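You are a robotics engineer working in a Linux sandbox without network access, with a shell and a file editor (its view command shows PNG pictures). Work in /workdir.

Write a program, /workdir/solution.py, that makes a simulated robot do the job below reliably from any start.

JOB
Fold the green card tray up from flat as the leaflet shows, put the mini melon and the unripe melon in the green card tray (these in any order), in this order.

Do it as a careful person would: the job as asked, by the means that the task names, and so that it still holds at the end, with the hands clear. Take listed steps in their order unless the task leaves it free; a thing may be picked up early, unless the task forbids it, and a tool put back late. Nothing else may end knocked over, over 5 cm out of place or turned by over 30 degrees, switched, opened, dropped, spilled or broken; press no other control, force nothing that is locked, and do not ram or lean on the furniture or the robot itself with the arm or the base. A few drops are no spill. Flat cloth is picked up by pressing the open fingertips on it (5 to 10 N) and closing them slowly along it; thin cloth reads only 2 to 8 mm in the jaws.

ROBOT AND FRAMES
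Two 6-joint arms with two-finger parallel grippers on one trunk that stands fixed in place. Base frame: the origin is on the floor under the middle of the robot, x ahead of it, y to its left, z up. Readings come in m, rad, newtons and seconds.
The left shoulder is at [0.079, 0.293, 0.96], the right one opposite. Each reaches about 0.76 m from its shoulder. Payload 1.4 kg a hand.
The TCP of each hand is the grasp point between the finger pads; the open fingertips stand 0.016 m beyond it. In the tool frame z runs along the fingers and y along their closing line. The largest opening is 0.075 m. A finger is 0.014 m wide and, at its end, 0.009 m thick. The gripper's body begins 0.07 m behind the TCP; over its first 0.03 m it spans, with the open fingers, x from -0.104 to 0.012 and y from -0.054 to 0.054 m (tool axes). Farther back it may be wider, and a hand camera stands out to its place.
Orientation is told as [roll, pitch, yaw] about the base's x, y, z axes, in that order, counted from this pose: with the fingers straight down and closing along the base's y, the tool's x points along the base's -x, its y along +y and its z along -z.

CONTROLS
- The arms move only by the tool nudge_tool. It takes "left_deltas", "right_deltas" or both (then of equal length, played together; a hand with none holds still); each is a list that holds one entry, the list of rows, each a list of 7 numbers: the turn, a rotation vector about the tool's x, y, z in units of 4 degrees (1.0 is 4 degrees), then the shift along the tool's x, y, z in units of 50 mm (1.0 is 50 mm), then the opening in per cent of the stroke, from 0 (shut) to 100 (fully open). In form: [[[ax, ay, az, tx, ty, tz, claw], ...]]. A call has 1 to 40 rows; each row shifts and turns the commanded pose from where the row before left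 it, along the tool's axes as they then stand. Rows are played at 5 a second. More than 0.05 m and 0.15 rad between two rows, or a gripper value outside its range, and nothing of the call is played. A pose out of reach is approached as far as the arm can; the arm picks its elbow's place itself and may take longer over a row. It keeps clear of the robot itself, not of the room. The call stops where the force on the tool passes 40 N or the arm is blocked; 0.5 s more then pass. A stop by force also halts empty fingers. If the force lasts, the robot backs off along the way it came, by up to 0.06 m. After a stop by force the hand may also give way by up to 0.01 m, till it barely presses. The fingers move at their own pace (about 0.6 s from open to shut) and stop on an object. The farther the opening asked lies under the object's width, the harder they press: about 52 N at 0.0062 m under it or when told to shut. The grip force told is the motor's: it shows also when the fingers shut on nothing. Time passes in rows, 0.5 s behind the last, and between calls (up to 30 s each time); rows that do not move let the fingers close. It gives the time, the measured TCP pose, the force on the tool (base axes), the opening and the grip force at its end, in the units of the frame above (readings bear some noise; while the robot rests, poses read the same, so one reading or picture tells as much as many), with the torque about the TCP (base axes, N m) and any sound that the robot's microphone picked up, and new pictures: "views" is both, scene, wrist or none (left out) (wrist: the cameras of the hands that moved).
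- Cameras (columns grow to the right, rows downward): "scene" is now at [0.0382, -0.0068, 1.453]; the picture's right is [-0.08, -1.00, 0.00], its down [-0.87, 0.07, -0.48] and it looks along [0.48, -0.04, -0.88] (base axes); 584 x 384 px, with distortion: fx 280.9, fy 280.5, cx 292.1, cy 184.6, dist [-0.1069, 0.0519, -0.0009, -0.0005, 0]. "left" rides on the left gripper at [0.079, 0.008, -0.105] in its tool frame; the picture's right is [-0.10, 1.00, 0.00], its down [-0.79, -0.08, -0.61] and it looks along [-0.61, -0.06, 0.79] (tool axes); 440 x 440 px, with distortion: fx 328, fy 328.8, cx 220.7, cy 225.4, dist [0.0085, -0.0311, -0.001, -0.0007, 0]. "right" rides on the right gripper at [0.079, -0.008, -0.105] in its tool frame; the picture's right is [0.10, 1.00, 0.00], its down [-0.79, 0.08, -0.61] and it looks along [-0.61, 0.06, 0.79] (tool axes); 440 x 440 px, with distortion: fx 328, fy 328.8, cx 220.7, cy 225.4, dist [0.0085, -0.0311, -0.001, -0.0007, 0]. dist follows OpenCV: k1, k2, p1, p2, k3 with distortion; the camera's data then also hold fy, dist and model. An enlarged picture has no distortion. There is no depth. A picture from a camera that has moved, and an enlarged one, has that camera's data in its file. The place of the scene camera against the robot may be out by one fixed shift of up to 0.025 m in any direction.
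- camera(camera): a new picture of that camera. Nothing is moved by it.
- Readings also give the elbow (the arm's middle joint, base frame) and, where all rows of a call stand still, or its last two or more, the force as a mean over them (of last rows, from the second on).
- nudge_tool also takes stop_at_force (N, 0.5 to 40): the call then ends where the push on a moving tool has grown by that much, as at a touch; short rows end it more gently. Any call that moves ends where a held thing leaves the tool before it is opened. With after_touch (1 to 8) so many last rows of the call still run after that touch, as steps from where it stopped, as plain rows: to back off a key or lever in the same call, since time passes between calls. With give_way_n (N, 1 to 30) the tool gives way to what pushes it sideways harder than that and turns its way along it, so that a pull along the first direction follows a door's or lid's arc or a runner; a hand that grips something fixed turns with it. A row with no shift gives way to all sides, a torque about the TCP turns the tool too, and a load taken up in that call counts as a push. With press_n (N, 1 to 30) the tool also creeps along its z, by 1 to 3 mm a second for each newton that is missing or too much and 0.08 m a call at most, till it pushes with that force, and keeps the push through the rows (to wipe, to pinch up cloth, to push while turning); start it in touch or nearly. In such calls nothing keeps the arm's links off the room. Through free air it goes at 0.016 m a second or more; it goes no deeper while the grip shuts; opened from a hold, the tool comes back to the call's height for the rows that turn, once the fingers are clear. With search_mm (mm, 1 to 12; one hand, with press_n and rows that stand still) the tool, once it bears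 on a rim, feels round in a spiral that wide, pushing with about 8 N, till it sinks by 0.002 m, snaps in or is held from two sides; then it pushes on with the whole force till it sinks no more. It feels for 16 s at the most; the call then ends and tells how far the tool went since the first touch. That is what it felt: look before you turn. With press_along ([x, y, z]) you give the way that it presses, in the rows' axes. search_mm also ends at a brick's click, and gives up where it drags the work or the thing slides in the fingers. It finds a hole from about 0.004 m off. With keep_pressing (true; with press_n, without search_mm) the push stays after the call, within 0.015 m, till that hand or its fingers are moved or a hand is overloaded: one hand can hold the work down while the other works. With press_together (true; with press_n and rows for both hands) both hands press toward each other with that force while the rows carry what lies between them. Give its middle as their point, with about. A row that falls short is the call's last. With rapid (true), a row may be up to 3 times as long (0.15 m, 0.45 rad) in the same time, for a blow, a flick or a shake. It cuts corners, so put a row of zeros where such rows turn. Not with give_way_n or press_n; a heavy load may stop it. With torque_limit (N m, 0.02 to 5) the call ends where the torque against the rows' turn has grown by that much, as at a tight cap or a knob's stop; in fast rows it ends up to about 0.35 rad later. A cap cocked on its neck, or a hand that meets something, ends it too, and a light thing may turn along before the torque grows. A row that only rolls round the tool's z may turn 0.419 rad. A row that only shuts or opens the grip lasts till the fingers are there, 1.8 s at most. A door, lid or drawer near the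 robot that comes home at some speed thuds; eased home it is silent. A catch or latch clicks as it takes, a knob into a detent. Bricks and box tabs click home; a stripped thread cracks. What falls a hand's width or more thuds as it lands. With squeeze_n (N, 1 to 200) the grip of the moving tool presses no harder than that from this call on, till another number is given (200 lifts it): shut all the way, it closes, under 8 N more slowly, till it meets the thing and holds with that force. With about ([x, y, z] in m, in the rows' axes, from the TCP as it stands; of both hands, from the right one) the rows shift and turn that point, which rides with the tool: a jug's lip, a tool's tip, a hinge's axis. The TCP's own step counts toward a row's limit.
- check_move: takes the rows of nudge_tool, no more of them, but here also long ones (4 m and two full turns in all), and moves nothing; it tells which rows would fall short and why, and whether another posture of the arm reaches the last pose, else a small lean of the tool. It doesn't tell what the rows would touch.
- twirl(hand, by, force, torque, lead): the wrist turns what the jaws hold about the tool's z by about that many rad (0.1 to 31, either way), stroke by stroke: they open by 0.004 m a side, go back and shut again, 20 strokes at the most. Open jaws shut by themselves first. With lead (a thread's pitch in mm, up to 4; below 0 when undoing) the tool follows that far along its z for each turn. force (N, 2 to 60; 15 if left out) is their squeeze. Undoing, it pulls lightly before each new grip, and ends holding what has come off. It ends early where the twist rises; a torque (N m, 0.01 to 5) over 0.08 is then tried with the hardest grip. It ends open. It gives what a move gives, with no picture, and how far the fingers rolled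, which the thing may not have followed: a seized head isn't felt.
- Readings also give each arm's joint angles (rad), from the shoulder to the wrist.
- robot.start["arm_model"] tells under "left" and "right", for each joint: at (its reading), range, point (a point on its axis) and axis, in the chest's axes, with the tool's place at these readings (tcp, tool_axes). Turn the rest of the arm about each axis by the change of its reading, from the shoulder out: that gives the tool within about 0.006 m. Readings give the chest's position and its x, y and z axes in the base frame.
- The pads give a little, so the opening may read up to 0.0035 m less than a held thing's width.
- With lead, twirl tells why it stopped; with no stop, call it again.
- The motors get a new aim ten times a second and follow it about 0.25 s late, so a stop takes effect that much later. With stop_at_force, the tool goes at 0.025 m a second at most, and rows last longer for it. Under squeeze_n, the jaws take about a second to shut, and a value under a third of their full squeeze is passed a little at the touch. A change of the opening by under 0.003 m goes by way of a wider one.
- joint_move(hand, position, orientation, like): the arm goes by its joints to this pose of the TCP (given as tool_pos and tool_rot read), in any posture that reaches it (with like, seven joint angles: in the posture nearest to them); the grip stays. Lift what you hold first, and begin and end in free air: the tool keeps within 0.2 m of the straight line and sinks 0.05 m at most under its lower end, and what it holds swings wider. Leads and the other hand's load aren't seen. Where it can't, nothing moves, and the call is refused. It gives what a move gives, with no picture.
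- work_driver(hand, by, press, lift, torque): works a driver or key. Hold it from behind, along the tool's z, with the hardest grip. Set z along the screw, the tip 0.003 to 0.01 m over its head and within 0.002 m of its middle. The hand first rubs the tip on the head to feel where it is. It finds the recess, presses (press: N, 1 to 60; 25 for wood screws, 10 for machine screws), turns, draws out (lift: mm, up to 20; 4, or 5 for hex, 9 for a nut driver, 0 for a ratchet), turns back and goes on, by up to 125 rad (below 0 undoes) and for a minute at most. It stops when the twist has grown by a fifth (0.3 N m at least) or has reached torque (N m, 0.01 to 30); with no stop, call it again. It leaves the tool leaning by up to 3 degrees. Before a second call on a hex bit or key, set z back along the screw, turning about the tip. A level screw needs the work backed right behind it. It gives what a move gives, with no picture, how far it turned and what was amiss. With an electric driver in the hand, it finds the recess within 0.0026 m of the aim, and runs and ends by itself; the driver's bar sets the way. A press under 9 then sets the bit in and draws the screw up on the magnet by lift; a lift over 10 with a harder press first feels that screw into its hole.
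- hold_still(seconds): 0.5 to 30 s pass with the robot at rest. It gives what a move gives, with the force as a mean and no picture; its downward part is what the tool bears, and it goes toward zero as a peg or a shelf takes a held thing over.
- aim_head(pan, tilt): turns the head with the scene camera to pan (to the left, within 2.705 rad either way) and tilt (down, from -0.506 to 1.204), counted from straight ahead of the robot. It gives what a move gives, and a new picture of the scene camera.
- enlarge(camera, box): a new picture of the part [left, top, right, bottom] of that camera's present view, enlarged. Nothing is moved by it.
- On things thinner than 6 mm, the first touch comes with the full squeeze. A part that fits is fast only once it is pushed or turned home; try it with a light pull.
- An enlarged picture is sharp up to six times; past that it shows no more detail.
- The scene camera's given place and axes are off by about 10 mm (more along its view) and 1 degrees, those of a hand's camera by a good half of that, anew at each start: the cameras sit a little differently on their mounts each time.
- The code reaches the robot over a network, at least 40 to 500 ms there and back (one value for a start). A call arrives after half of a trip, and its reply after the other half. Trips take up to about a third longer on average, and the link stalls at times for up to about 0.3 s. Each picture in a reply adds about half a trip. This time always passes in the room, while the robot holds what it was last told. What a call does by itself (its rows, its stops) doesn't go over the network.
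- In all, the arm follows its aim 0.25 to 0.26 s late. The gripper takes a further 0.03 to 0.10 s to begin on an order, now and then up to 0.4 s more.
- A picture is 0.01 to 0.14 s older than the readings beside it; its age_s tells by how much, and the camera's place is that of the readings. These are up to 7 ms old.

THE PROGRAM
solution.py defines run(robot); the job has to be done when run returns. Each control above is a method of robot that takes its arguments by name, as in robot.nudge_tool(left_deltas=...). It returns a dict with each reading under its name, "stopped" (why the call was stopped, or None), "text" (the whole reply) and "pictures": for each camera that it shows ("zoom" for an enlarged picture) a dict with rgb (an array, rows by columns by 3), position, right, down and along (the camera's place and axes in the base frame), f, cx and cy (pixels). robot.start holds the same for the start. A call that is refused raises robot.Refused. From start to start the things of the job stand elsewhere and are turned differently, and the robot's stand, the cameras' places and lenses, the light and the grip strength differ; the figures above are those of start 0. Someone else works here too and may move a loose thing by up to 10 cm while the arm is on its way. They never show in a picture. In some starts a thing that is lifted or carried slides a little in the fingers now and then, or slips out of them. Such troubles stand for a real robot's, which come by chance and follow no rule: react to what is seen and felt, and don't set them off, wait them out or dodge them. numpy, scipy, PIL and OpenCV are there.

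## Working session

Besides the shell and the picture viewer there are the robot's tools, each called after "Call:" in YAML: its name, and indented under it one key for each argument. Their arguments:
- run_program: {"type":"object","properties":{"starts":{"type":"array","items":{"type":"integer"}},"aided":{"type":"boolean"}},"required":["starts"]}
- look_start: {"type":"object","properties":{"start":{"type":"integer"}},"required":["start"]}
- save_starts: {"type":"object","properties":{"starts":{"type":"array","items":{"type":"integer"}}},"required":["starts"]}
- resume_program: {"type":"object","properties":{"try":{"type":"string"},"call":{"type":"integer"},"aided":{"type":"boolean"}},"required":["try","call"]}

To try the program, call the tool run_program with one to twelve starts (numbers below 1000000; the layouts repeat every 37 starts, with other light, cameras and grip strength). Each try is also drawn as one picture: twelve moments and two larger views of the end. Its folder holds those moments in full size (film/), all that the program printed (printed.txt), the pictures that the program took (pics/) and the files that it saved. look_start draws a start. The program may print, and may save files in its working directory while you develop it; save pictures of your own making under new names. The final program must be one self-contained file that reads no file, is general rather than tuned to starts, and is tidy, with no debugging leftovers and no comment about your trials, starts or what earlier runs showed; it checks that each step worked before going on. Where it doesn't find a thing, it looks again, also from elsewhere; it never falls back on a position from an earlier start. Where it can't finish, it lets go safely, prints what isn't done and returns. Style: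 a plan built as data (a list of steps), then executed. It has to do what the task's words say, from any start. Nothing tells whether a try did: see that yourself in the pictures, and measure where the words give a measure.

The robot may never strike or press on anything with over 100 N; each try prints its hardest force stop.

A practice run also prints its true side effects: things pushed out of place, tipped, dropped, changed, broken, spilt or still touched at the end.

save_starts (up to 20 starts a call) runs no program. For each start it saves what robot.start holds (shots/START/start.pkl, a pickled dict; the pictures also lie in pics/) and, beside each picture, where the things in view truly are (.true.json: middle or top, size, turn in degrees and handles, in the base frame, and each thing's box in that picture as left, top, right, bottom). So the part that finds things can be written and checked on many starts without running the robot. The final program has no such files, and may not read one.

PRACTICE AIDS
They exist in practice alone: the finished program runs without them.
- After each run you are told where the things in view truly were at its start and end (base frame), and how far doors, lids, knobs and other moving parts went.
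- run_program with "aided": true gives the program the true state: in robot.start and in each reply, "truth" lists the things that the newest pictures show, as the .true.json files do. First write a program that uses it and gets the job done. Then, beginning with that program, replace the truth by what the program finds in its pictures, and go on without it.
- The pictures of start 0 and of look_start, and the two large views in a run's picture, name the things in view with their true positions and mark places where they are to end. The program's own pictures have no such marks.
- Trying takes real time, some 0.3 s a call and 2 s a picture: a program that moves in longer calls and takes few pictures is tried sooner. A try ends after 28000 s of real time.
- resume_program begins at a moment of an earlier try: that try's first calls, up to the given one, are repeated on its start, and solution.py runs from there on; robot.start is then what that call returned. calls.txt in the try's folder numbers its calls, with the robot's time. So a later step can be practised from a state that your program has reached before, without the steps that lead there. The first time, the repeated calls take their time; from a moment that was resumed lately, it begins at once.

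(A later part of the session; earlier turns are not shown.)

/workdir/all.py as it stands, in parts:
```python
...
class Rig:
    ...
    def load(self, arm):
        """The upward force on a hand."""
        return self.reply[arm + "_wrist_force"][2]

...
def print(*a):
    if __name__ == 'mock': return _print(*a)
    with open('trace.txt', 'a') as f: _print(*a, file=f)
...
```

```bash
cd /workdir; cat src/b_tray.py src/c_rig.py; cat mock.py
```

```text
# ------------------------------------------------------------------ the tray
# Tray axes: u along its length, v across, h up. A side is -1 or +1 along u (an end) or v (a long wall).

CARD = 0.003
SIDES = (-1, 1)
HALF_LENGTH, HALF_WIDTH, EAR_HINGE = 0.1233, 0.069, 0.120
WALL, OUTER, STRIP, INNER = 0.0634, 0.063, 0.0068, 0.0595
EAR_OUTLINE = np.array([(0, 0.0025), (0.062, 0.0025), (0.062, 0.047), (0.039, 0.059), (0, 0.0617)])
KEPT_SHARE = 0.6  # of the angle to which a crease is held for a while
CREASES = ([("wall", s) for s in SIDES] + [("ear", e, s) for e in SIDES for s in SIDES]
           + [(name, e) for name in ("outer", "inner") for e in SIDES])


def rectangle(depth, half_width):
    return np.array([(0, -half_width), (depth, -half_width), (depth, half_width), (0, half_width)])


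@dataclass
class Place:
    """Where a thing lies on the table, and the direction of its length."""
    x: float
    y: float
    yaw: float

    def way(self, u, v, h=0.0):
        c, s = np.cos(self.yaw), np.sin(self.yaw)
        return np.array([c * u - s * v, s * u + c * v, h])

    def at(self, u, v, h=0.0):
        return self.way(u, v, h) + [self.x, self.y, TABLE]

    def local(self, points):
        return (points - self.at(0, 0)) @ turn(UP * self.yaw)

    def shifted(self, by, spin=0.0):
        return replace(self, x=self.x + by[0], y=self.y + by[1], yaw=self.yaw + spin)

    def toward(self, goal, share):
        return self.shifted(share * (goal.at(0, 0) - self.at(0, 0)), share * (goal.yaw - self.yaw))

    def distance_to(self, other):
        """About how far its corners lie from the other's."""
        return np.hypot(self.x - other.x, self.y - other.y) + 0.12 * abs(self.yaw - other.yaw)


@dataclass
class Tray(Place):
    """The tray, with the angle of each crease; "inner" is the sum of an end wall's two top creases."""
    angles: dict = field(default_factory=lambda: dict.fromkeys(CREASES, 0.0))

    @classmethod
    def of(cls, numbers):
        return cls(*numbers[:3], dict(zip(CREASES, numbers[3:])))

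    def numbers(self):
        return np.array([self.x, self.y, self.yaw, *(self.angles[crease] for crease in CREASES)])

    def folded(self, changes):
        return replace(self, angles={**self.angles, **changes})

    def degrees(self, *crease):
        return np.degrees(self.angles[crease])

    def closed(self, end):
        return self.degrees("outer", end) > 78 and self.degrees("inner", end) > 160

    def loose_creases(self):
        """The creases that have been bent and that no closed end locks."""
        open_ends = [end for end in SIDES if not self.closed(end)]
        creases = [("wall", side) for side in SIDES if len(open_ends) == 2] + [("ear", end, side) for end in open_ends for side in SIDES]
        flaps = [(name, end) for end in open_ends for name in ("outer", "inner") if self.degrees("outer", end) > 12]
        return [crease for crease in creases if abs(self.degrees(*crease)) > 8] + flaps

    def panels(self):
        """For each panel: a point on its hinge, the way away from the hinge, the way along it, and its outline."""
        found = {"floor": (self.at(-HALF_LENGTH, 0, CARD / 2), self.way(1, 0), self.way(0, 1),
                           rectangle(2 * HALF_LENGTH, HALF_WIDTH))}
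        for s in SIDES:
            angle = self.angles["wall", s]
            rising, inward = self.way(0, s * np.cos(angle), np.sin(angle)), self.way(0, -s * np.sin(angle), np.cos(angle))
            hinge = self.at(0, s * HALF_WIDTH, CARD / 2)
            found["wall", s] = hinge, rising, self.way(1, 0), rectangle(WALL, EAR_HINGE)
            for e in SIDES:
                angle = self.angles["ear", e, s]
                found["ear", e, s] = (hinge + self.way(e * EAR_HINGE, 0),
                                      self.way(e, 0) * np.cos(angle) + inward * np.sin(angle), rising, EAR_OUTLINE)
        for e in SIDES:
            hinge, angle = self.at(e * HALF_LENGTH, 0, CARD / 2), self.angles["outer", e]
            for name, depth, half in (("outer", OUTER, 0.0705), ("strip", STRIP, 0.0645), ("inner", INNER, 0.0645)):
                rising = self.way(e * np.cos(angle), 0, np.sin(angle))
                found[name, e] = hinge, rising, self.way(0, 1), rectangle(depth, half)
                hinge, angle = hinge + depth * rising, angle + self.angles["inner", e] / 2
        return found

    def corners(self):
        return np.vstack([hinge + outline @ [rising, along] for hinge, rising, along, outline in self.panels().values()])

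    def room_for(self, balls, ignoring=()):
        """Each ball's gap to the nearest panel that is not ignored."""
        gaps = []
        for name, (hinge, rising, along, outline) in self.panels().items():
            if name not in ignoring:
                local = (balls[..., :3] - hinge) @ np.column_stack([rising, along, np.cross(rising, along)])
                gaps.append(length(local - np.clip(local, [*outline.min(0), 0], [*outline.max(0), 0])))
        return np.min(gaps, 0) - balls[..., 3] - CARD / 2


PLACE_FOR_WALLS, PLACE_FOR_ENDS = Tray(0.41, 0.08, np.radians(-55)), Tray(0.42, 0.03, np.radians(-80))  # where the arms work best


# ------------------------------------------------------------------ the robot

ROW_SHIFT, ROW_TURN, ROWS_A_CALL = 0.045, 0.135, 40


def numbers(values):
    return [float(value) for value in values]


class Rig:
    """The robot, its newest readings, and the pose that each hand was last told."""

    def __init__(self, robot):
        self.robot, self.reply, self.clicks = robot, robot.start, 0
        self.told = {arm: self.pose(arm) for arm in ARMS}
        self.unsure = set(ARMS)

    def pose(self, arm):
        R = Rotation.from_euler("xyz", self.reply[arm + "_tool_rot"]).as_matrix() @ TOOL_DOWN
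        return Pose(np.array(self.reply[arm + "_tool_pos"]), R, self.reply[arm + "_gripper_width"])

    def joints(self, arm):
        return np.delete(self.reply[arm + "_joint angles"], 2)

    def load(self, arm):
        """The upward force on a hand."""
        return self.reply[arm + "_wrist_force"][2]

    def balls(self, arm):
        return arm_balls(arm, self.joints(arm), self.pose(arm).opening)

    def all_balls(self):
        return np.vstack([self.balls(arm) for arm in ARMS])

    def call(self, control, **arguments):
        try:
            self.reply = {**self.reply, "stopped": None, "heard": "", **getattr(self.robot, control)(**arguments)}
        except self.robot.Refused as refusal:
            raise StepFailed(f"{control} was refused: {refusal}") from None
        self.clicks += str(self.reply["heard"]).count("click")
        return self.reply

    def play(self, arm, goals, step=ROW_SHIFT, **options):
        """Takes a hand through the poses in straight lines, and tells whether it was stopped."""
        poses = [self.told[arm]]
        for goal in goals:
            start = poses[-1]
            shift, spin = goal.p - start.p, turn_vector(start.R.T @ goal.R)
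            count = int(np.ceil(max(np.linalg.norm(shift) / step, np.linalg.norm(spin) / ROW_TURN, 1)))
            poses += [Pose(start.p + t * shift, start.R @ turn(t * spin), start.opening + t * (goal.opening - start.opening))
                      for t in np.arange(1, count + 1) / count]
        rows = [numbers([*turn_vector(a.R.T @ b.R) / np.radians(4), *a.R.T @ (b.p - a.p) / 0.05,
                         np.clip(100 * b.opening / FULL_OPENING, 0, 100)]) for a, b in zip(poses, poses[1:])]
        for first in range(0, len(rows), ROWS_A_CALL):
            if self.call("nudge_tool", **{arm + "_deltas": [rows[first:first + ROWS_A_CALL]]}, **options)["stopped"]:
                self.told[arm] = self.pose(arm).opened(poses[min(first + ROWS_A_CALL, len(rows))].opening)
                self.unsure.update(ARMS)
                return True
        self.told[arm] = poses[-1]
        return False

    def move(self, arm, goals, step=ROW_SHIFT, **options):
        """The same, for a way on which nothing should stop the hand."""
        if self.play(arm, goals, step, **options):
            raise StepFailed(f"the {arm} hand was stopped: {self.reply['stopped']}")

    def arrives(self, arm, goal, within):
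        """Whether a hand is so near its goal; one that is not is given a moment more."""
        if length(self.pose(arm).p - goal.p) > within:
            self.wait(1)
        return length(self.pose(arm).p - goal.p) <= within

    def astray(self, arm):
        """Whether a hand in free air is off its aim, as after rows that the robot left out."""
        pose, told = self.pose(arm), self.told[arm]
        return length(pose.p - told.p) > 0.008 or length(turn_vector(pose.R.T @ told.R)) > 0.05

    def resettle(self, arm):
        """After a stop or a press the robot's own aim for the hand is not known; this sets it anew, in free air."""
        if arm in self.unsure or self.astray(arm):
            self.told[arm] = pose = self.pose(arm).opened(self.told[arm].opening)
            with suppress(StepFailed):
                self.call("joint_move", hand=arm, position=numbers(pose.p), like=self.reply[arm + "_joint angles"],
                          orientation=numbers(Rotation.from_matrix(pose.R @ TOOL_DOWN).as_euler("xyz")))
                self.unsure.discard(arm)

    def touch_down(self, arm, pose, above):
        """Lowers a hand toward a pose and on, till it bears on something; gives the height of the touch, if any."""
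        self.move(arm, [pose.shifted(UP * above)], step=0.01)
        free = min(self.load(arm), 2.5)
        for depth in np.arange(0.008 - above, 0.016, 0.005):
            self.move(arm, [pose.shifted(-UP * depth)], step=0.005)
            if self.load(arm) > free + 4:
                return self.pose(arm).p[2] + 0.25 * (self.pose(arm).p[2] - self.told[arm].p[2] - 0.0015)
        return None

    def bear_down(self, arm, force):
        """A hand that touches presses straight down, by stages so as not to overshoot, and keeps on till it is moved."""
        for stage in (*np.arange(max(self.load(arm), 0) + 9, force - 3, 8), force):
            self.play(arm, [self.told[arm]] * 5, press_n=float(stage), keep_pressing=True, press_along=numbers(-self.told[arm].R[2]))
            self.told[arm] = self.pose(arm).opened(self.told[arm].opening)
        self.unsure.add(arm)

    def wait(self, seconds):
        self.call("hold_still", seconds=seconds)


"""Kinematic smoke test: python3 mock.py START [-v].  Strokes are assumed to work, the eyes are faked (-e: real eyes on the start pictures)."""
import os; os.environ['OMP_NUM_THREADS']=os.environ['OPENBLAS_NUM_THREADS']='1'
import sys, json, pickle, time, io, contextlib, numpy as np
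G = {'__name__': 'mock'}; import types; sys.modules['mock'] = types.ModuleType('mock'); exec(compile(open('/workdir/sol_full.py' if '-m' not in sys.argv else '/workdir/solution.py').read(), 'solution.py', 'exec'), G); globals().update({k: v for k, v in G.items() if not k.startswith('__') and k != 'print'})
class Refused(Exception): pass
class Robot:
    Refused = Refused
    def __init__(s, N):
        s.start = pickle.load(open(f'/workdir/shots/{N}/start.pkl', 'rb')); s.clock = 0; s.calls = 0; s.N = N; s.least = 0; s.heard = ''
        s.things = {t['name'].replace('green card tray ', ''): t for c in ('scene', 'left', 'right') for t in json.load(open(f'/workdir/shots/{N}/pics/000_{c}.true.json'))['things']}
        s.P = {a: Pose(np.array(s.start[a+'_tool_pos']), Rotation.from_euler('xyz', s.start[a+'_tool_rot']).as_matrix() @ TOOL_DOWN, .075) for a in ARMS}
    def reply(s, stopped=None, **k):
        s.calls += 1; r = dict(stopped=stopped, text='', clock=s.clock, heard=s.heard, **k); s.heard = ''
        for a, P in s.P.items():
            P = P.shifted(UP * max(0, TABLE - P.tip[2]))
            q = joints_for(a, P)
            if joint_room(q) < -0.03:
                far = 0
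                while np.isnan(q).any(): P = P.shifted(-.002 * unit(P.p - ARM_BASE[a])); q = joints_for(a, P); far += 2
                print('   MOCK out of range', a, far or q.round(2))
            r.update({a+'_tool_pos': list(P.p), a+'_tool_rot': list(Rotation.from_matrix(P.R @ TOOL_DOWN).as_euler('xyz')), a+'_gripper_width': max(P.opening, s.least),
                      a+'_joint angles': list(np.insert(q, 2, 0)), a+'_wrist_force': [0, 0, 3000 * max(0, TABLE - s.P[a].tip[2]) + 9 * (s.least > 0 and P.p[2] < TABLE + .036)], a+'_finger_force': 0})
        return r
    def nudge_tool(s, squeeze_n=None, **k):
        s.clock += .7
        if squeeze_n: s.least = .053 * (squeeze_n == MELON_SQUEEZE)
        for a in ARMS:
            for row in k.get(a+'_deltas', [[]])[0]:
                row = np.array(row); P = s.P[a]; s.clock += .2
                assert len(k[a+'_deltas'][0]) <= 40 and length(row[3:6]) <= 1 and length(row[:3])*np.radians(4) <= .15 and np.isfinite(row).all(), row
                s.P[a] = P = Pose(P.p + P.R @ row[3:6]*.05, P.R @ turn(row[:3]*np.radians(4)), row[6]*.00075)
        return s.reply()
    def joint_move(s, hand, position, **k): s.clock += 1; s.P[hand] = Pose(np.array(position), s.P[hand].R, s.P[hand].opening); return s.reply()
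    def hold_still(s, seconds): s.clock += seconds; return s.reply()
    def camera(s, camera): return s.reply(pictures={camera: s.start['pictures'][camera]})
    def enlarge(s, camera, box): return s.reply(pictures={'zoom': s.start['pictures'][camera]})
class MockJob(DevJob):
    def __init__(s, robot):
        DevJob.__init__(s, robot); T = robot.things; e = s.eyes
        s.true = {k: Melon(np.array(T[k]['centre']), np.radians(T[k]['yaw'])) for k in MELONS}
        if '-e' in sys.argv: return
        e.hand = e.scene = lambda *a: e.whole_scene
        V = replace(e.whole_scene, error=np.zeros(6))
        e.calibrate = lambda arms, hands: Sighting(tray_from_truth(T), [V]*7, np.full(7, 99), np.full(7, 99))
        e.sight = lambda tray, arms, *a: Sighting(tray, [V]*(1+len(arms)), np.full(1, 99), np.full(1, 99))
        G['find_leaflet'] = lambda *a: Leaflet(*pickle.load(open('/workdir/leaf.pkl', 'rb'))[robot.N % 37])
        def fake_table(views, tray):
            tabs = pickle.load(open('/workdir/tabs.pkl', 'rb')); N = robot.N % 37
            if N in tabs: return tabs[N]
            if N == 26: return tabs[6]
            n = heading(np.pi/4); h = tabs[21][:, 0]
            return np.float32(h + n[:2] * min((tray.corners() @ n).min() + .01 - (h @ n[:2]).min(), .01))[:, None]
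        G['find_table'] = fake_table
        G['find_melons'] = lambda *a: {k: (m, 1) for k, m in s.true.items() if not (s.held and s.held.name == k)}
    def note(s, tag, arm):
        if tag == 'rolled': k = s.step.melon; s.true[k] = s.true[k].shifted(s.way_to_roll(k) * .034); print('MOCK roll', s.step.name[9], s.rig.reply['clock'] // 1)
        if tag == 'pressed': s.rig.clicks += 2
        if tag.startswith('laid'): s.true[s.held.name] = Melon(s.rig.pose(arm).p + s.rig.pose(arm).R @ s.held.offset + UP * .014, np.arctan2(*s.rig.pose(arm).R[1::-1, 0]))
        DevJob.note(s, tag, arm)
    def begin(s, step): s.step = step; DevJob.begin(s, step)
    def get_set(s, step):
        stroke = step.stroke(s.tray); s.costs.append(plan_hold(step.hold(s.tray, stroke.trays), stroke, s.obstacles())[0]); return DevJob.get_set(s, step)
    costs = []
G['JOB'] = MockJob; G['pushing'] = lambda arm, pose, force: pose
def one(N):
    R = Robot(N); out = io.StringIO(); t0 = time.process_time(); MockJob.costs = []
    with contextlib.redirect_stdout(out):
        try: G['run'](R)
        except Exception: import traceback; print('Trouble', traceback.format_exc()[-700:].replace('\n', '\nTrouble '))
    text = out.getvalue(); t = tray_from_truth(R.things)
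    if '-v' not in sys.argv: text = ' ; '.join(dict.fromkeys(l.replace('Trouble in trying to', '!')[:150].split('drag ')[-1] for l in text.split('\n') if any(w in l for w in ('Trouble', 'Stopped', 'MOCK', 'drag'))))
    return f"{N} {fmt(t)[:18]} {R.clock:.0f}s cpu {time.process_time()-t0:.0f} costs {' '.join(f'{c:.0f}' for c in MockJob.costs)} {text}"
if __name__ == '__main__':
    from multiprocessing import Pool
    Ns = [int(a) for a in sys.argv[1:] if a[0] != '-'] or range(37)
    for line in Pool(2).imap(one, Ns): print(line, flush=True)
```

```bash
cd /workdir; sed -n 1,330p src/e_see.py
```

```text
# ------------------------------------------------------------------ seeing

GREEN, WARM = 0.11, 0.2  # log colour ratios, against grey, from which a pixel is card or else table and cut edge
AREA_OF_A_POINT = 8e-5  # so much green area counts like one point of border
MELONS = ("mini melon", "unripe melon")
MELON_HEIGHT = TABLE + 0.031
CUT_EDGES = {"wall": (1,), "ear": (0, 1, 2, 3), "outer": (0, 2), "strip": (0, 2), "inner": (0, 1, 2)}
CREASE_RANGES = {"wall": (0, 97, 4), "ear": (-44, 105, 4), "outer": (0, 71, 5), "inner": (-5, 126, 5)}  # at rest, but for a closed end


def colour_ratios(rgb):
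    """Per pixel, in logarithms: green over red, red over blue, and brightness."""
    red, green, blue = np.moveaxis(np.log(cv2.GaussianBlur(rgb.astype(np.float32), (0, 0), 0.8) + 6), -1, 0)
    return np.dstack([green - red, red - blue, green])


def colour_cast(picture):
    """The ratios of grey in a camera: the robot, which is in every picture, is the least warm of what is not green."""
    ratios = colour_ratios(picture["rgb"]).reshape(-1, 3)
    ratios = ratios[ratios[:, 0] < 0]
    return np.median(ratios[ratios[:, 1] < np.percentile(ratios[:, 1], 25)], 0) * np.float32([1, 1, 0])


def sample(image, pixels):
    """Values at a table of pixels; zero, which is grey, outside the picture."""
    return cv2.remap(image, np.clip(pixels, -9, 9999).astype(np.float32), None, cv2.INTER_LINEAR)


@dataclass
class View:
    """A picture without distortion and its camera, which may be off, by as much as the doubt, in a shift and a turn about the pivot.

    The error is what has been put right so far. The tints are greenness and warmth, with pale floor and paper counted as table.
    """
    ratios: np.ndarray
    f: float
    centre: np.ndarray
    position: np.ndarray
    R: np.ndarray
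    pivot: np.ndarray
    doubt: np.ndarray
    error: np.ndarray = field(default_factory=lambda: np.zeros(6))
    joints: np.ndarray = None
    tints: np.ndarray = None
    robot: np.ndarray = None

    @classmethod
    def of(cls, picture, cast, doubt):
        rgb, f, centre = picture["rgb"], picture["f"], np.array([picture["cx"], picture["cy"]])
        lens = np.array([[f, 0, centre[0]], [0, picture.get("fy", f), centre[1]], [0, 0, 1]])
        plain = np.array([[f, 0, centre[0]], [0, f, centre[1]], [0, 0, 1]])
        ratios = cv2.undistort(colour_ratios(rgb) - cast, lens, np.array(picture.get("dist", np.zeros(5)), float), None, plain)
        position, R = np.array(picture["position"]), np.column_stack([picture[way] for way in ("right", "down", "along")])
        return cls(ratios, f, centre, position, Rotation.from_matrix(R).as_matrix(), position, doubt)

    def moved(self, error):
        spin, pivot = turn(error[3:]), self.pivot + error[:3]
        return replace(self, position=pivot + spin @ (self.position - self.pivot), R=spin @ self.R, pivot=pivot, error=self.error + error)

    def with_robot(self, balls):
        """The view with the mask of the robot, which these balls fill, and its tints."""
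        mask, ahead = np.zeros(self.ratios.shape[:2], np.uint8), (balls[:, :3] - self.position) @ self.R[:, 2] > balls[:, 3] + 0.02
        for pixel, scale, radius in zip(*self.project(balls[ahead, :3]), balls[ahead, 3]):
            cv2.circle(mask, pixel.astype(int).tolist(), int(radius * scale) + 2, 1, -1)
        greenness, warmth, brightness = np.moveaxis(self.ratios, -1, 0)
        card = np.append(brightness[(greenness > 2 * GREEN) & (warmth < WARM)], np.median(brightness))
        pale = (greenness < GREEN) & (brightness > np.percentile(card, 75) + 0.25) & (mask == 0)
        return replace(self, robot=mask > 0, tints=np.dstack([greenness, np.where(pale, np.maximum(warmth, 2 * WARM), warmth)]))

    def project(self, points):
        """Pixels of points, and the pixels that a metre spans there."""
        local = (points - self.position) @ self.R
        scale = self.f / np.maximum(local[..., 2], 1e-3)
        return self.centre + local[..., :2] * each(scale), scale

    def rays(self, pixels):
        return np.concatenate([(pixels - self.centre) / self.f, np.ones_like(pixels[..., :1])], -1) @ self.R.T

    def outline(self, tray, names):
        """The part of the picture that these panels fill."""
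        mask, panels = np.zeros(self.ratios.shape[:2], np.uint8), tray.panels()
        for hinge, rising, along, outline in map(panels.get, names):
            cv2.fillConvexPoly(mask, np.int32(self.project(hinge + outline @ [rising, along])[0].clip(-4000, 4000)), 1)
        return mask

    def card_map(self):
        """1 where the picture shows green card, -1 where it shows what lies behind it, 0 where something hides both."""
        greenness, warmth = np.moveaxis(self.tints, -1, 0)
        return np.float32((greenness > 2 * GREEN) & (warmth < WARM)) - ((greenness < 0) & (warmth > WARM))


class Card:
    """The panels as prisms, each in its own axes, and points along the rims of their faces."""
    names = list(Tray(0, 0, 0).panels())

    def __init__(self):
        planes, cut, rims = [], [], []
        for index, (name, (*_, outline)) in enumerate(Tray(0, 0, 0).panels().items()):
            sides = list(zip(outline, np.roll(outline, -1, 0)))
            normals = [unit(np.array([b[1] - a[1], a[0] - b[0], 0])) for a, b in sides]
            planes.append([[*n, n[:2] @ a] for n, (a, _) in zip(normals, sides)] + [[0, 0, s, CARD / 2] for s in (1, -1, 1)][:7 - len(sides)])
            cut.append([k in CUT_EDGES.get(name[0], ()) for k in range(7)])
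            for (a, b), s in product(sides, SIDES):
                count = int(np.ceil(length(b - a) / 0.006))
                rims += [[index, *a + (b - a) * (k + 0.5) / count, s * CARD / 2, *unit(b - a), 0] for k in range(count)]
        self.planes, self.cut, rims = np.array(planes), np.array(cut), np.array(rims)
        self.panel, self.point, self.tangent = rims[:, 0].astype(int), rims[:, 1:4], rims[:, 4:]

    @staticmethod
    def frames(tray):
        hinge, rising, along = (np.array(column) for column in list(zip(*tray.panels().values()))[:3])
        return hinge, np.stack([rising, along, np.cross(rising, along)], -1)

    def place(self, frames, chosen):
        hinge, R = (values[self.panel[chosen]] for values in frames)
        return hinge + (R @ each(self.point[chosen]))[..., 0], (R @ each(self.tangent[chosen]))[..., 0]

    def cast(self, frames, origin, rays):
        """For each ray the panel that it meets first (else -1), and whether it meets green there."""
        hinge, R = frames
        normals = self.planes[..., :3] @ np.swapaxes(R, 1, 2)
        slope = (rays @ normals.reshape(-1, 3).T).reshape(len(rays), -1, 7) + 1e-12
        reach = (self.planes[..., 3] + dot(normals, (hinge - origin)[:, None])) / slope
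        entering = np.where(slope < 0, reach, 0)
        enter, leave = entering.max(-1), np.where(slope > 0, reach, np.inf).min(-1)
        first, ray = np.where(enter < leave, enter, np.inf).argmin(1), np.arange(len(rays))
        met = (enter < leave)[ray, first]
        return np.where(met, first, -1), met & ~self.cut[first, entering[ray, first].argmax(-1)]

    def borders(self, tray, view, panels=None):
        """The rim points at which the view should show green give way to table or cut edge: (index, pixel, normal, scale)."""
        frames = self.frames(tray)
        chosen = np.flatnonzero(np.isin(self.panel, [self.names.index(name) for name in panels or self.names]))
        points, tangents = self.place(frames, chosen)
        pixels, scale = view.project(points)
        along = view.project(points + tangents * 0.001)[0] - pixels
        normals = unit(along[:, ::-1] * [1, -1] + 1e-9)
        shown = (pixels > 3).all(1) & (pixels < np.array(view.ratios.shape[1::-1]) - 3).all(1) & (length(along) > 0.0003 * scale)
        chosen, pixels, normals, scale = (values[shown] for values in (chosen, pixels, normals, scale))
        if not len(chosen):
            return chosen, pixels, normals, scale
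        probe, own = normals * each(np.maximum(0.0014 * scale, 2.0)), self.panel[chosen]
        (behind, green_behind), (ahead, green_ahead) = (self.cast(frames, view.position, view.rays(pixels + s * probe)) for s in SIDES)
        facing = dot(frames[1][own, :, 2], view.position - frames[0][own]) * self.point[chosen, 2] > 0
        border = (green_behind != green_ahead) & ((behind == own) | (ahead == own)) & (facing | (np.where(green_behind, behind, ahead) != own))
        return tuple(values[border] for values in (chosen, pixels, normals * each(np.where(green_behind, 1, -1)), scale))


MODEL = Card()


def border_offsets(view, pixels, normals, scale, reach):
    """How far out from each point the picture's nearest such border lies (else infinite), and whether the spot is hidden."""
    if not len(pixels):
        return np.zeros(0), np.zeros(0, bool)
    count = int(reach * np.median(scale)) + 5
    offsets = np.arange(-count, count + 1)
    greenness, warmth = np.moveaxis(sample(view.tints, pixels[:, None] + each(offsets) * normals[:, None]), -1, 0)
    card, brown = (greenness > 1.5 * GREEN) & (warmth < 1.5 * WARM), (greenness < GREEN) & (warmth > WARM)
    before, after = greenness[:, 3:-4] - GREEN, greenness[:, 4:-3] - GREEN
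    found = (before > 0) & (after <= 0) & (card[:, :-7] | card[:, 2:-5]) & (brown[:, 7:] | brown[:, 5:-2])
    where = np.where(found, offsets[3:-4] + before / np.maximum(before - after, 1e-6), np.inf) / each(scale)
    hidden = ~(card | brown)[:, [count - 4, count + 4]].all(1)
    return where[np.arange(len(where)), np.abs(where).argmin(1)], hidden


def agreement(tray, views, panels=None, tolerance=0.002):
    """The length of border, in points, that the views bear out, and that they should."""
    borne, due = 0.0, 0.0
    for view in views:
        offsets, hidden = border_offsets(view, *MODEL.borders(tray, view, panels)[1:], 3 * tolerance)
        fits = np.exp(-0.5 * (offsets / tolerance) ** 2)
        borne, due = borne + fits.sum(), due + np.maximum(fits, ~hidden).sum()
    return borne, due


def refine(tray, doubt, views, errors, reaches):
    """Fits the tray's place and creases and the cameras' errors to the borders; doubt tells how far each may be off."""
    prior = np.concatenate([tray.numbers(), np.zeros(6 * len(views))])
    doubt = np.concatenate([doubt, *(view.doubt for view in views)])
    x, size = np.concatenate([tray.numbers(), *errors]), len(tray.numbers())

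    def state(x):
        return Tray.of(x[:size]), [view.moved(error) for view, error in zip(views, x[size:].reshape(-1, 6))]

    def misfits(x, matches):
        tray, views = state(x)
        frames = MODEL.frames(tray)
        return np.concatenate([dot(view.project(MODEL.place(frames, chosen)[0])[0] - target, normals)
                               for view, (chosen, target, normals) in zip(views, matches)])

    for reach in reaches:
        now, matches = state(x), []
        for view in now[1]:
            chosen, pixels, normals, scale = MODEL.borders(now[0], view)
            offsets, _ = border_offsets(view, pixels, normals, scale, reach)
            chosen, pixels, normals, scale, offsets = (v[np.isfinite(offsets)] for v in (chosen, pixels, normals, scale, offsets))
            matches.append((chosen, pixels + normals * each(offsets * scale), normals / each(scale)))
        misfit = misfits(x, matches)
        slopes = np.column_stack([(misfits(x + 1e-5 * way, matches) - misfit) / 1e-5 for way in np.eye(len(x))])
        step = np.zeros(len(x))
        for _ in range(4):
            weight = 1 / (1 + ((misfit + slopes @ step) / (reach / 4)) ** 2) ** 2 / max(reach / 2, 0.0015) ** 2
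            knowledge = slopes.T @ (slopes * each(weight)) + np.diag(doubt ** -2.0)
            step = np.linalg.solve(knowledge, (prior - x) / doubt ** 2 - slopes.T @ (weight * misfit))
        x = x + step
    return Tray.of(x[:size]), x[size:].reshape(-1, 6)


FINGER_POINT = np.array([0.006, 0.001, 0.015])  # the point of a finger as its camera sees it, from the middle of its pad's plane


def mount_error(views, pose):
    """How far a hand's camera sits from its given place, in tool axes, told by its open fingertips: these are
    dark and grey in all of its views. The pose is that of the last view."""
    greenness, warmth, brightness = np.moveaxis(np.max([view.ratios for view in views], 0), -1, 0)
    tips = pose.p + np.array([(FINGER_POINT + [0, pose.opening / 2, 0]) * [1, s, 1] for s in SIDES]) @ pose.R.T
    view, seen = views[-1], []
    for column, row in view.project(tips)[0].round().astype(int):
        window = np.s_[row - 70:row + 90, column - 85:column + 85]
        dark = (greenness[window] < 2 * GREEN) & (warmth[window] < 1.5 * WARM) & (brightness[window] < np.percentile(brightness[window][-15:], 14) + 0.5)
        _, labels = cv2.connectedComponents(cv2.morphologyEx(np.uint8(dark), cv2.MORPH_OPEN, np.ones((3, 3))))
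        finger = labels == np.bincount(labels[-1], labels[-1] > 0).argmax()
        top = finger.any(1).argmax()
        if not (0 < top < 130 and 7 < finger[top + 12].sum() < 34):
            return np.zeros(3)
        seen.append([column - 85 + np.nonzero(finger[top:top + 3])[1].mean(), row - 70 + top - 0.5])
    rays = unit(view.rays(np.array(seen)))
    across = np.eye(3) - rays[:, :, None] * rays[:, None, :]
    position = np.linalg.solve(across.sum(0), (across @ each(tips)).sum(0))[:, 0]
    return (position - view.position) @ pose.R


def best_placing(points, weights, maps, guess, spread):
    """Where on the table (x, y, yaw) a set of weighted points gathers most from the (view, map) pairs, and how much."""
    best, step = np.array(guess, float), np.array([0.02, 0.02, 0.12])
    for counts in (np.ceil(spread / step), (3, 3, 3), (3, 3, 3)):
        xs, ys, yaws = (middle + size * np.arange(-count, count + 1) for middle, size, count in zip(best, step, counts))
        shifts = np.array([(x, y, TABLE) for x, y in product(xs, ys)])
        scores = np.array([sum(sample(image, view.project(shifts[:, None] + points @ turn(UP * yaw).T)[0]) @ weights
                               for view, image in maps) for yaw in yaws])
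        yaw, shift = np.unravel_index(scores.argmax(), scores.shape)
        best, step = np.array([*shifts[shift, :2], yaws[yaw]]), step / 3
    return best, scores.max()


def locate_tray(tray, views, spread):
    """The tray's rough place, from its green against the table all round it."""
    frames = Card.frames(Tray(0, 0, 0, tray.angles))
    grid = np.array([(u, v, TABLE) for u in np.arange(-0.3, 0.31, 0.02) for v in np.arange(-0.18, 0.19, 0.02)])
    covered = MODEL.cast(frames, UP * 100, grid - UP * 100)[0] >= 0
    far = length(grid[:, None] - grid[covered]).min(1)
    points, weights = grid[far < 0.045] - UP * TABLE, np.where(covered, 1.0, -0.6)[far < 0.045]
    place, _ = best_placing(points, weights, [(view, view.card_map()) for view in views], (tray.x, tray.y, tray.yaw), spread)
    return Tray(*place, tray.angles)


def first_error(tray, view, spread):
    """The level shift and turn of a view's camera that bring the tray roughly to where the picture shows it."""
    shown = locate_tray(tray, [view], spread)
    spin = UP * (tray.yaw - shown.yaw)
    return np.array([*tray.at(0, 0) + turn(spin) @ (view.pivot - shown.at(0, 0)) - view.pivot, *spin])


def scan_creases(tray, creases, views):
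    """The angles of a crease, or of a flap's two, that the views bear out best by borders and by green area;
    where they tell nothing, the angles stay."""
    kind, end = creases[0][:2]
    panels = {"wall": [creases[0], ("ear", -1, end), ("ear", 1, end)], "ear": creases}.get(kind, [("outer", end), ("strip", end), ("inner", end)])
    others, hidden = [name for name in MODEL.names if name not in panels], [("ear", end, side) for side in SIDES if kind == "outer"]
    gains = [view.card_map() * (1 - view.outline(tray, others)) / np.float32(AREA_OF_A_POINT * view.project(tray.at(0, 0, WALL))[1] ** 2) for view in views]
    now = np.array([tray.angles[crease] for crease in creases])

    def merit(angles):
        folded = tray.folded(dict(zip(creases, angles)))
        borne, due = agreement(folded, views, panels + hidden, 0.003)
        area = sum(np.vdot(gain, view.outline(folded, panels)) for gain, view in zip(gains, views))
        return borne - 0.4 * due + area - 3 * np.abs(angles - now).mean()

    options = np.radians([*product(*(np.arange(*CREASE_RANGES[crease[0]]) for crease in creases)), *[(90, 180)] * (kind == "outer")])
    return tray.folded(dict(zip(creases, max([now, *options], key=merit))))


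@dataclass
class Sighting:
    """The tray, the views as they were fitted to it, and for each the length of border that it bears out and that it should."""
    tray: Tray
    views: list
    borne: np.ndarray
    due: np.ndarray

    @property
    def share(self):
        return self.borne.sum() / max(self.due.sum(), 40)

    @property
    def merit(self):
        return (self.borne - 0.4 * self.due).sum()

    @property
    def sure(self):
        return self.share > 0.7 and (self.borne > 0.55 * self.due - 8).all()


def fit_tray(tray, creases, views, errors):
    """Fits the tray to the views, beginning with these errors of theirs; the creases named may be anywhere in their range."""
    def doubt(free):
        return np.array([0.015, 0.015, 0.08] + [0.2 if crease in free else 0.03 for crease in CREASES])

    def moved(errors):
        return [view.moved(error) for view, error in zip(views, errors)]

    groups = [[crease, ("inner", crease[1])] if crease[0] == "outer" else [crease] for crease in creases if crease[0] != "inner"]
    reaches = (0.018, 0.014, 0.01, 0.007, 0.005)
    fitted, found = refine(tray, doubt(()), views, errors, reaches)
    for _ in range(3):
        before = fitted.numbers()
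        for group in groups:
            fitted = scan_creases(fitted, group, moved(found))
        if np.abs(fitted.numbers() - before).max() < 0.1:
            break
        fitted, found = refine(replace(tray, angles=fitted.angles), doubt(creases), views, errors, reaches)
    fitted, found = refine(fitted, doubt(creases), views, found, (0.006, 0.004, 0.003))
    return Sighting(fitted, moved(found), *np.transpose([agreement(fitted, [view]) for view in moved(found)]))


def find_leaflet(views):
    """The leaflet: paper and green drawings, with neither just beside or below them."""
    grid = np.array(list(product(np.arange(-0.255, 0.26, 0.03), np.arange(-0.045, 0.33, 0.03))))
    inside = (np.abs(grid[:, 0]) < 0.21) & (grid[:, 1] > 0)
```

```bash
cd /workdir; sed -n 331,504p src/e_see.py
```

```text
    points = np.column_stack([np.where(grid[:, 1] > 0, 0.588, 1) * grid[:, 1], grid[:, 0], 0.809 * np.maximum(grid[:, 1], 0)])
    maps = []
    for view in views:
        greenness, warmth, brightness = np.moveaxis(view.ratios, -1, 0)
        table = (greenness < 0) & (warmth > 1.5 * WARM)
        paper = (warmth < WARM / 2) & (brightness > np.median(brightness[table]) - 0.1)
        drawn = cv2.dilate(np.uint8((greenness > GREEN) & (cv2.blur(np.float32(paper), (31, 31)) > 0.15)), np.ones((5, 5))) > 0
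        maps.append((view, np.float32(np.where(drawn, 1.5, 0.5 * paper * ~view.robot - table))))
    (x, y, yaw), _ = best_placing(points, np.where(inside, 1.0, -1.0), maps, (0.55, 0.1, 0), (0.35, 0.55, 1.6))
    return Leaflet(np.array([x, y, TABLE]), heading(yaw))


def find_table(views, tray):
    """The outline of the table top as far as it is known: all between the patches that most views show in its warm colour,
    and what lies under the flat tray behind the straight front edge."""
    grid, votes = np.stack(np.meshgrid(np.arange(0.05, 0.9, 0.005), np.arange(-0.5, 0.6, 0.005), [TABLE]), -1)[:, :, 0], 0
    for view in views:
        pixels = view.project(grid)[0]
        warmth, shown = sample(view.ratios[..., 1], pixels), sample(np.float32(~view.robot), pixels) > 0.99
        usual = np.median(np.append(warmth[shown & (warmth > 1.5 * WARM)], 2 * WARM))
        votes = votes + shown * np.sign(0.3 * usual - np.abs(warmth - usual))
    seen = np.vstack([grid[cv2.morphologyEx(np.uint8(votes > 1), cv2.MORPH_OPEN, np.ones((5, 5))) > 0], tray.at(0, 0)])
    inward = max(heading(np.radians(np.arange(-60, 61, 2))), key=lambda way: ((seen @ way < (seen @ way).min() + 0.012) & (seen[:, 0] > 0.27)).sum())
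    card = MODEL.place(MODEL.frames(tray), slice(None))[0]
    return cv2.convexHull(np.float32([*seen, *card[card @ inward > (seen @ inward).min()]])[:, :2].copy())


def fruit_map(view):
    greenness, warmth, _ = np.moveaxis(view.ratios, -1, 0)
    return cv2.morphologyEx(np.float32(greenness + warmth > 0.75), cv2.MORPH_OPEN, np.ones((3, 3)))


def unripe_map(view, fruit):
    """The part of the fruit that is the unripe melon: all that its green patches span, for its stripes and ends are yellow."""
    size = 2 * int(0.15 * np.sqrt(fruit.sum())) + 1
    green = (cv2.blur((view.ratios[..., 0] + 0.08) * fruit, (size, size)) > 0) & (fruit > 0)
    count, blobs = cv2.connectedComponents(np.uint8(fruit))
    spanned = np.zeros(fruit.shape, np.uint8)
    for blob in (blobs == label for label in range(1, count)):
        if green[blob].mean() > 0.08:
            hull = cv2.fillConvexPoly(np.zeros_like(spanned), cv2.convexHull(cv2.findNonZero(np.uint8(green & blob))), 1)
            spanned |= blob if hull[blob].mean() > 0.8 else hull
    return spanned > 0


def find_melons(view):
    """The melons that a view shows, by name, each with the share of its outline that is seen."""
    fruit = fruit_map(view)
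    green = unripe_map(view, fruit)
    blind = np.pad(view.robot[6:-6, 6:-6], 6, constant_values=True)
    found = {}
    for name, kind, glow in zip(MELONS, (~green, green), (0.0, -1.2)):
        outlines, _ = cv2.findContours(np.uint8(kind & (fruit > 0)), cv2.RETR_EXTERNAL, cv2.CHAIN_APPROX_NONE)
        hidden = blind | (cv2.dilate(fruit * ~kind, np.ones((5, 5))) > 0)
        rims = [outline[~hidden[outline[:, 0, 1], outline[:, 0, 0]], 0] for outline in sorted(outlines, key=cv2.contourArea)[-3:]]
        sights = [fit_melon(view, rim, glow) for rim in rims if len(rim) > 16]
        if sights := [(melon, share) for melon, share in sights if share > 0.45 and (np.abs(melon.centre - [0.55, 0, MELON_HEIGHT]) < [0.5, 0.7, 0.045]).all()]:
            found[name] = max(sights, key=lambda sight: sight[1] * view.project(sight[0].centre)[1])
    return found


def fit_melon(view, rim, glow):
    """The lying melon whose outline runs through the rim's pixels; by its colour it looks about glow pixels larger than it is."""
    middle, radius = cv2.minEnclosingCircle(np.float32(rim))
    distance = 0.034 * view.f / radius
    rays = unit(view.rays(rim[::len(rim) // 100 + 1].astype(float)))
    height_doubt = 0.002 + np.hypot(view.doubt[2], view.doubt[3] * distance)

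    def misfits(x):
        balls = Melon(x[:3], x[3]).balls(9)
        return (length(np.cross(balls[:, :3] - view.position, rays[:, None])) - balls[:, 3]).min(1) * view.f / distance - x[4]

    def costs(x):
        noise = 0.5 + 0.001 * view.f / distance
        robust = np.arctan(misfits(x) / noise) * np.sqrt(40 / len(rays))
        return [*robust, (x[2] - MELON_HEIGHT) / height_doubt, (x[4] - glow) / np.hypot(0.6, 0.025 * radius)]

    centre = view.position + unit(view.rays(np.array(middle))) * distance
    best = min((least_squares(costs, [*centre, yaw, glow], x_scale=[0.01, 0.01, 0.01, 0.5, 1], max_nfev=30) for yaw in (0, 1, 2)),
               key=lambda fit: fit.cost)
    scale = view.project(best.x[:3])[1]
    return Melon(best.x[:3], best.x[3]), (np.abs(misfits(best.x)) < 1 + 0.002 * scale).mean() * min(len(rim) / (6 * MELON_WIDE * scale), 1)


class Play:
    """How far a hand truly is from its readings (shift and turn), learnt as if its joints and its base were each a little off."""
    scatter = np.repeat([0.003, 0.014], 3)

    def __init__(self, arm):
        self.arm, self.knowledge, self.evidence = arm, np.diag(np.repeat([0.01, 0.04, 0.007], 3) ** -2.0), np.zeros(9)

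    def slopes(self, q):
        pose, points, directions = chain(self.arm, q)
        return np.hstack([np.hstack([np.cross(directions, pose.p - points), directions]).T, np.eye(6, 3)])

    def error(self, q):
        return self.slopes(q) @ np.linalg.solve(self.knowledge, self.evidence)

    def doubt(self, q):
        return np.hypot(self.scatter, np.sqrt(np.diag(self.slopes(q) @ np.linalg.solve(self.knowledge, self.slopes(q).T))))

    def learn(self, q, error):
        weighted = self.slopes(q).T / self.scatter ** 2
        self.knowledge, self.evidence = self.knowledge + weighted @ self.slopes(q), self.evidence + weighted @ error


class Eyes:
    """The cameras, and what has been learnt of their errors."""

    def __init__(self, rig):
        self.rig, pictures = rig, rig.robot.start["pictures"]
        self.casts = {camera: colour_cast(picture) for camera, picture in pictures.items()}
        self.mounts, self.plays = dict.fromkeys(ARMS, np.zeros(3)), {arm: Play(arm) for arm in ARMS}
        self.scene_error, self.scene_doubt = np.zeros(6), np.full(6, 0.02)
        self.whole_scene = View.of(pictures["scene"], self.casts["scene"], self.scene_doubt)

    def scene(self, around=None):
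        """The scene camera's view, enlarged round some points if they are given."""
        if around is None:
            picture = self.rig.call("camera", camera="scene")["pictures"]["scene"]
        else:
            pixels, scale = self.whole_scene.moved(self.scene_error).project(around)
            margin, size = 0.04 * scale.max(), np.array(self.whole_scene.ratios.shape[1::-1])
            box = [*np.clip(pixels.min(0) - margin, 0, size - 60), *np.clip(pixels.max(0) + margin, 60, size)]
            picture = self.rig.call("enlarge", camera="scene", box=[int(side) for side in box])["pictures"]["zoom"]
        return View.of(picture, self.casts["scene"], self.scene_doubt).moved(self.scene_error).with_robot(self.rig.all_balls())

    def hand(self, arm):
        """A hand's view, whose errors count about the TCP."""
        picture, play = self.rig.call("camera", camera=arm)["pictures"][arm], self.plays[arm]
        pose, q = self.rig.pose(arm), self.rig.joints(arm)
        view = View.of(picture, self.casts[arm], play.doubt(q))
        view = replace(view, position=view.position + pose.R @ self.mounts[arm], pivot=pose.p, joints=q)
        return view.with_robot(self.rig.all_balls()).moved(play.error(q))

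    def hand_error(self, arm):
        """How far a hand truly is from where it reads."""
        return self.plays[arm].error(self.rig.joints(arm))[:3]

    def learn_mount(self, arm, views, poses):
        """Learns how a hand's camera sits from its first views, taken with open jaws at these poses; gives them, set right."""
        self.mounts[arm] = mount_error(views, poses[-1])
        return [replace(view, position=view.position + pose.R @ self.mounts[arm]) for view, pose in zip(views, poses)]

    def learn_play(self, arms, seen):
        for arm, view, borne, due in zip(arms, seen.views[1:], seen.borne[1:], seen.due[1:]):
            if borne > 0.75 * max(due, 70):
                self.plays[arm].learn(view.joints, view.error)

    def calibrate(self, arms, hands):
        """Finds the flat tray, if it can, and learns from these hands' views of it how far the scene camera is off."""
        tray = locate_tray(PLACE_FOR_ENDS, [self.scene(), *hands], (0.3, 0.4, np.pi / 2))
        views = [self.scene(tray.corners()), *hands]
        seen = fit_tray(tray, (), views, [first_error(tray, view, (0.06, 0.06, 0.12)) for view in views])
        if seen.share < 0.5:
            return None
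        self.scene_error, self.scene_doubt = seen.views[0].error, np.repeat([0.001, 0.002], 3)
        self.learn_play(arms, seen)
        return seen

    def sight(self, tray, arms, creases, search):
        """Looks at the tray with the scene camera and these hands; if it isn't there, or if told so, all round that place.
        A second look doubts every crease that may have changed."""
        hands, sightings = [self.hand(arm) for arm in arms], []
        for wide in (search, True):
            guess = locate_tray(tray, [self.scene(), *hands], (0.14, 0.14, 0.7)) if wide else tray
            errors = [first_error(guess, view, (0.02, 0.02, 0.1)) if sightings else np.zeros(6) for view in hands]
            doubted = list(dict.fromkeys([*creases, *(tray.loose_creases() if sightings else ())]))
            sightings.append(fit_tray(guess, doubted, [self.scene(guess.corners()), *hands], [np.zeros(6), *errors]))
            if sightings[-1].sure:
                break
        seen = max(sightings, key=lambda seen: seen.merit)
        self.learn_play(arms, seen)
        return seen
```

```bash
cd /workdir; ls runs | tail -8; ls runs/056* | head -20; cat st.py; grep -n "" tr.py | head -30
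```

```text
056_start124
056_start125
056_start128
056_start131
056_start137
056_start139
056_start146
057_start146
runs/056_start114:
calls.txt
film
film.png
log00.pkl
log01.pkl
log02.pkl
pics
printed.txt
solution.py
trace.txt

runs/056_start117:
calls.txt
film
film.png
log00.pkl
log01.pkl
log02.pkl
pics
"""st.py RUN : compact overview, a word per step"""
import sys,re,glob
for run in sys.argv[1:]:
  for p in sorted(glob.glob(f'/workdir/runs/{run}_start*/trace.txt')):
    t=open(p).read(); N=int(p.split('start')[1].split('/')[0]); out=[]
    for x in t.split('== ')[1:]:
        h=x.split('\n')[0]; h=re.sub(r'#\d+ (\d+s )?','',h)
        for a,b in [('the ',''),(' long wall','W'),('near','n'),('far','f'),(' ear of ','E'),('left end','L'),('right end','R'),('turn in ',''),('lift flap of ','lift'),('raise outer wall of ','raise'),('roll inner wall of ','roll'),(' over',''),('seat tabs of ','SEAT'),(' melon',''),(' in tray',''),('pick up ','pick '),('unripe','u'),('mini','m'),('turn blank aslant','swing'),(' again',''),('straighten','str'),('square','sq'),(' ner','')]: h=h.replace(a,b)
        if h.startswith('drag'): h='D'+re.sub(r'0\.(\d\d)\d',r'\1',h[8:]).split(')')[0]+')'
        h=h.replace(' ','')
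        if 'pinched' in x: h+=f"[{x.count('pinched')}p{x.count('click')}c]"
        if 'Trouble' in x: h+='!!('+re.search(r'Trouble[^:]*: ([^\n]*)',x)[1].replace('the ','')[:32]+')'
        if 'MOVED' in x: h+='~'
        if 'thud' in x: h+='THUD'
        out.append(h)
    print(N,f'L{N%37}',(re.findall(r'== #\d+ (\d+)s',t) or ['?'])[-1]+'s',' '.join(out),'STOPPED' if 'Stopped:' in t else '')
1:"""tr.py RUN STARTS [from-regex [to-regex]] : one line per step"""
2:import sys,re
3:run=sys.argv[1]
4:for s in sys.argv[2].split(','):
5:    t=open(f'/workdir/runs/{run}_start{s}/trace.txt').read()
6:    t=re.sub(r'\[-1 E[^]]* O-?[01] I-?[012](\(t-?[01]\))?\](?= ?\[\+1 E[^]]* O\d\d)','',t); t=re.sub(r' O-?[01] I-?[012](\(t-?[012]\))?','',t)
7:    t=re.sub(r'\. +',' ',t); t=t.replace('.]',']'); t=re.sub(r'\[ +','[',t); t=re.sub(r'(w\d+) \(0\.[0-9,.-]*\)',r'\1',t); t=re.sub(r' +',' ',t)
8:    if '-v' not in sys.argv: t=re.sub(r' ?s0\.[789]\d d\[[^]]*\]( off \d+mm)? ?',' ',t); t=re.sub(r' aim \w *\n','',t); t=re.sub(r' ?s(0\.\d\dW?) d\[[^]]*\]',r' s\1',t)
9:    t=re.sub(r'stopped in row (\d+) \((\w)\w+ hand\): the force on the tool passed its limit at (\d+) N[^\n]*',r'row\1 \2 \3N',t)
10:    t=re.sub(r'Trouble in trying to [^:]*:','!!',t); t=t.replace(' the ',' ').replace(' long wall',' W').replace('posture ','').replace('0.','.')
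11:    steps=[re.sub(r'\n ?','; ',x.strip()) for x in t.split('== ')]
12:    a=[x for x in sys.argv[3:] if x!='-v']; on=not a
13:    print('---',s)
14:    for x in steps:
15:        if a and re.search(a[0],x): on=True
16:        if len(a)>1 and on and re.search(a[1],x): break
17:        if on: print(x[:900])
```

```bash
cd /workdir; cat > t54.py <<'E'
import re,glob,pickle,numpy as np,cv2
tabs=pickle.load(open('tabs.pkl','rb'))
for p in sorted(glob.glob('runs/0[45]*_start*/trace.txt')):
    t=open(p).read(); N=int(p.split('start')[1].split('/')[0]); pos=None; out=[]
    for x in t.split('== '):
        if 'pinched' in x:
            e=1 if 'right end' in x.split('\n')[0] else -1
            inl='?'
            if pos and N%37 in tabs:
                X,Y,w=pos; w=np.radians(w); 
                inl=min(cv2.pointPolygonTest(tabs[N%37],(float(X+e*.123*np.cos(w)-v*np.sin(w)),float(Y+e*.123*np.sin(w)+v*np.cos(w))),True) for v in (-.04,.04)); inl=f'{inl*1e3:.0f}'
            a,_,b=x.partition('pressed rim')
            # click lines precede the note of the same call
            lines=x.split('\n'); ri=[i for i,l in enumerate(lines) if 'pressed rim' in l]
            pr=[i for i,l in enumerate(lines) if re.match(r'\s+pressed [lr] ',l)]
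            c1=sum(l.count('click') for l in lines[:pr[-1]]) if pr else 0; c2=x.count('click')-c1
            tops=re.findall(r'pressed [lr] [^\n]*\(t(\d+)\)',x); rt=re.findall(r'pressed rim[^\n]*\(t(-?\d+)\)',x)
            out.append(f"in{inl} {x.count('pinched')}p {c1}+{c2}c t{tops[-1] if tops else ''}>{rt[0] if rt else '-'}")
        m=re.findall(r'\((0\.\d+),(-?0\.\d+),(-?\d+)\)',x)
        if m and not x.split('\n')[0].split(' ',1)[-1].startswith('drag') or len(m)>1: pos=[float(v) for v in m[-1]]
    if out: print(p[5:-10].replace('_start',' '),' | '.join(out))
E
python3 t54.py | tail -48
```

```text
041 95 in141 2p 0+0c t>-
044 58 in166 2p 0+0c t>-
045 58 in? 2p 0+0c t>-
046 58 in? 2p 0+0c t>-
049 11 in48 1p 0+0c t>-
049 16 in? 1p 0+0c t>-
049 34 in69 1p 0+0c t>- | in69 1p 0+0c t>- | in70 1p 0+0c t>- | in70 1p 0+0c t>-
050 0 in36 1p 0+0c t61>- | in34 1p 0+0c t3>-
050 1 in26 1p 0+0c t60>- | in27 1p 0+0c t12>- | in24 1p 0+0c t2>- | in23 1p 0+0c t12>-
050 11 in1 1p 2+0c t83>- | in187 1p 0+0c t82>- | in187 1p 2+0c t82>-
050 16 in? 1p 2+0c t80>- | in? 1p 2+0c t80>-
050 2 in101 1p 2+0c t81>- | in183 1p 2+0c t81>-
050 29 in-4 1p 2+0c t80>- | in146 1p 0+0c t80>- | in137 1p 2+0c t80>-
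050 8 in-5 1p 0+0c t70>- | in-6 1p 0+0c t69>-
051 21 in27 1p 2+0c t81>87 | in126 5p 0+0c t77>- | in127 1p 2+0c t78>92
051 41 in63 3p 2+0c t81>86 | in226 2p 2+0c t80>92
051 43 in22 5p 0+0c t78>-
051 45 in-13 1p 2+0c t80>89 | in4 4p 2+0c t80>82
051 48 in-2 1p 2+0c t80>92 | in184 1p 2+0c t80>85
051 50 in25 3p 2+0c t80>80 | in144 2p 2+0c t80>87
051 51 in43 5p 2+0c t80>83 | in150 1p 2+0c t80>89
051 56 in30 4p 2+0c t78>89 | in68 1p 2+0c t80>92
051 73 in140 3p 2+0c t81>86 | in18 1p 2+0c t82>86
054 39 in112 2p 2+0c t81>89 | in197 1p 2+0c t81>89
054 46 in72 1p 2+0c t81>85 | in207 1p 2+0c t80>88
054 59 in10 1p 2+0c t80>89 | in99 3p 2+0c t81>89
054 64 in55 1p 2+0c t80>80 | in168 5p 0+0c t82>91 | in164 5p 0+0c t87>91 | in161 5p 0+0c t88>91
054 69 in9 5p 0+0c t59>32
054 72 in27 1p 2+0c t80>85 | in122 1p 2+0c t81>89
054 74 in44 1p 2+0c t81>86 | in228 1p 2+0c t80>88
054 79 in57 1p 2+0c t80>94 | in188 1p 2+0c t81>88
054 88 in42 1p 2+0c t80>80 | in148 1p 2+0c t81>89
056 114 in? 3p 2+0c t80>86 | in? 1p 2+0c t80>91
056 117 in18 5p 0+0c t76>76 | in27 5p 0+2c t77>90 | in40 4p 2+0c t80>92
056 122 in12 2p 2+0c t81>93 | in159 1p 2+0c t81>88
056 123 in? 1p 2+0c t81>90 | in? 1p 2+0c t80>91
056 125 in16 5p 0+2c t76>81 | in150 1p 2+0c t81>89
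056 128 in84 1p 2+0c t81>90 | in162 1p 2+0c t82>82
056 131 in? 5p 0+0c t70>53 | in? 5p 0+0c t19>-
056 137 in? 1p 2+0c t80>89 | in? 1p 2+0c t81>87
056 139 in? 1p 2+0c t80>88 | in? 1p 2+0c t80>88
```

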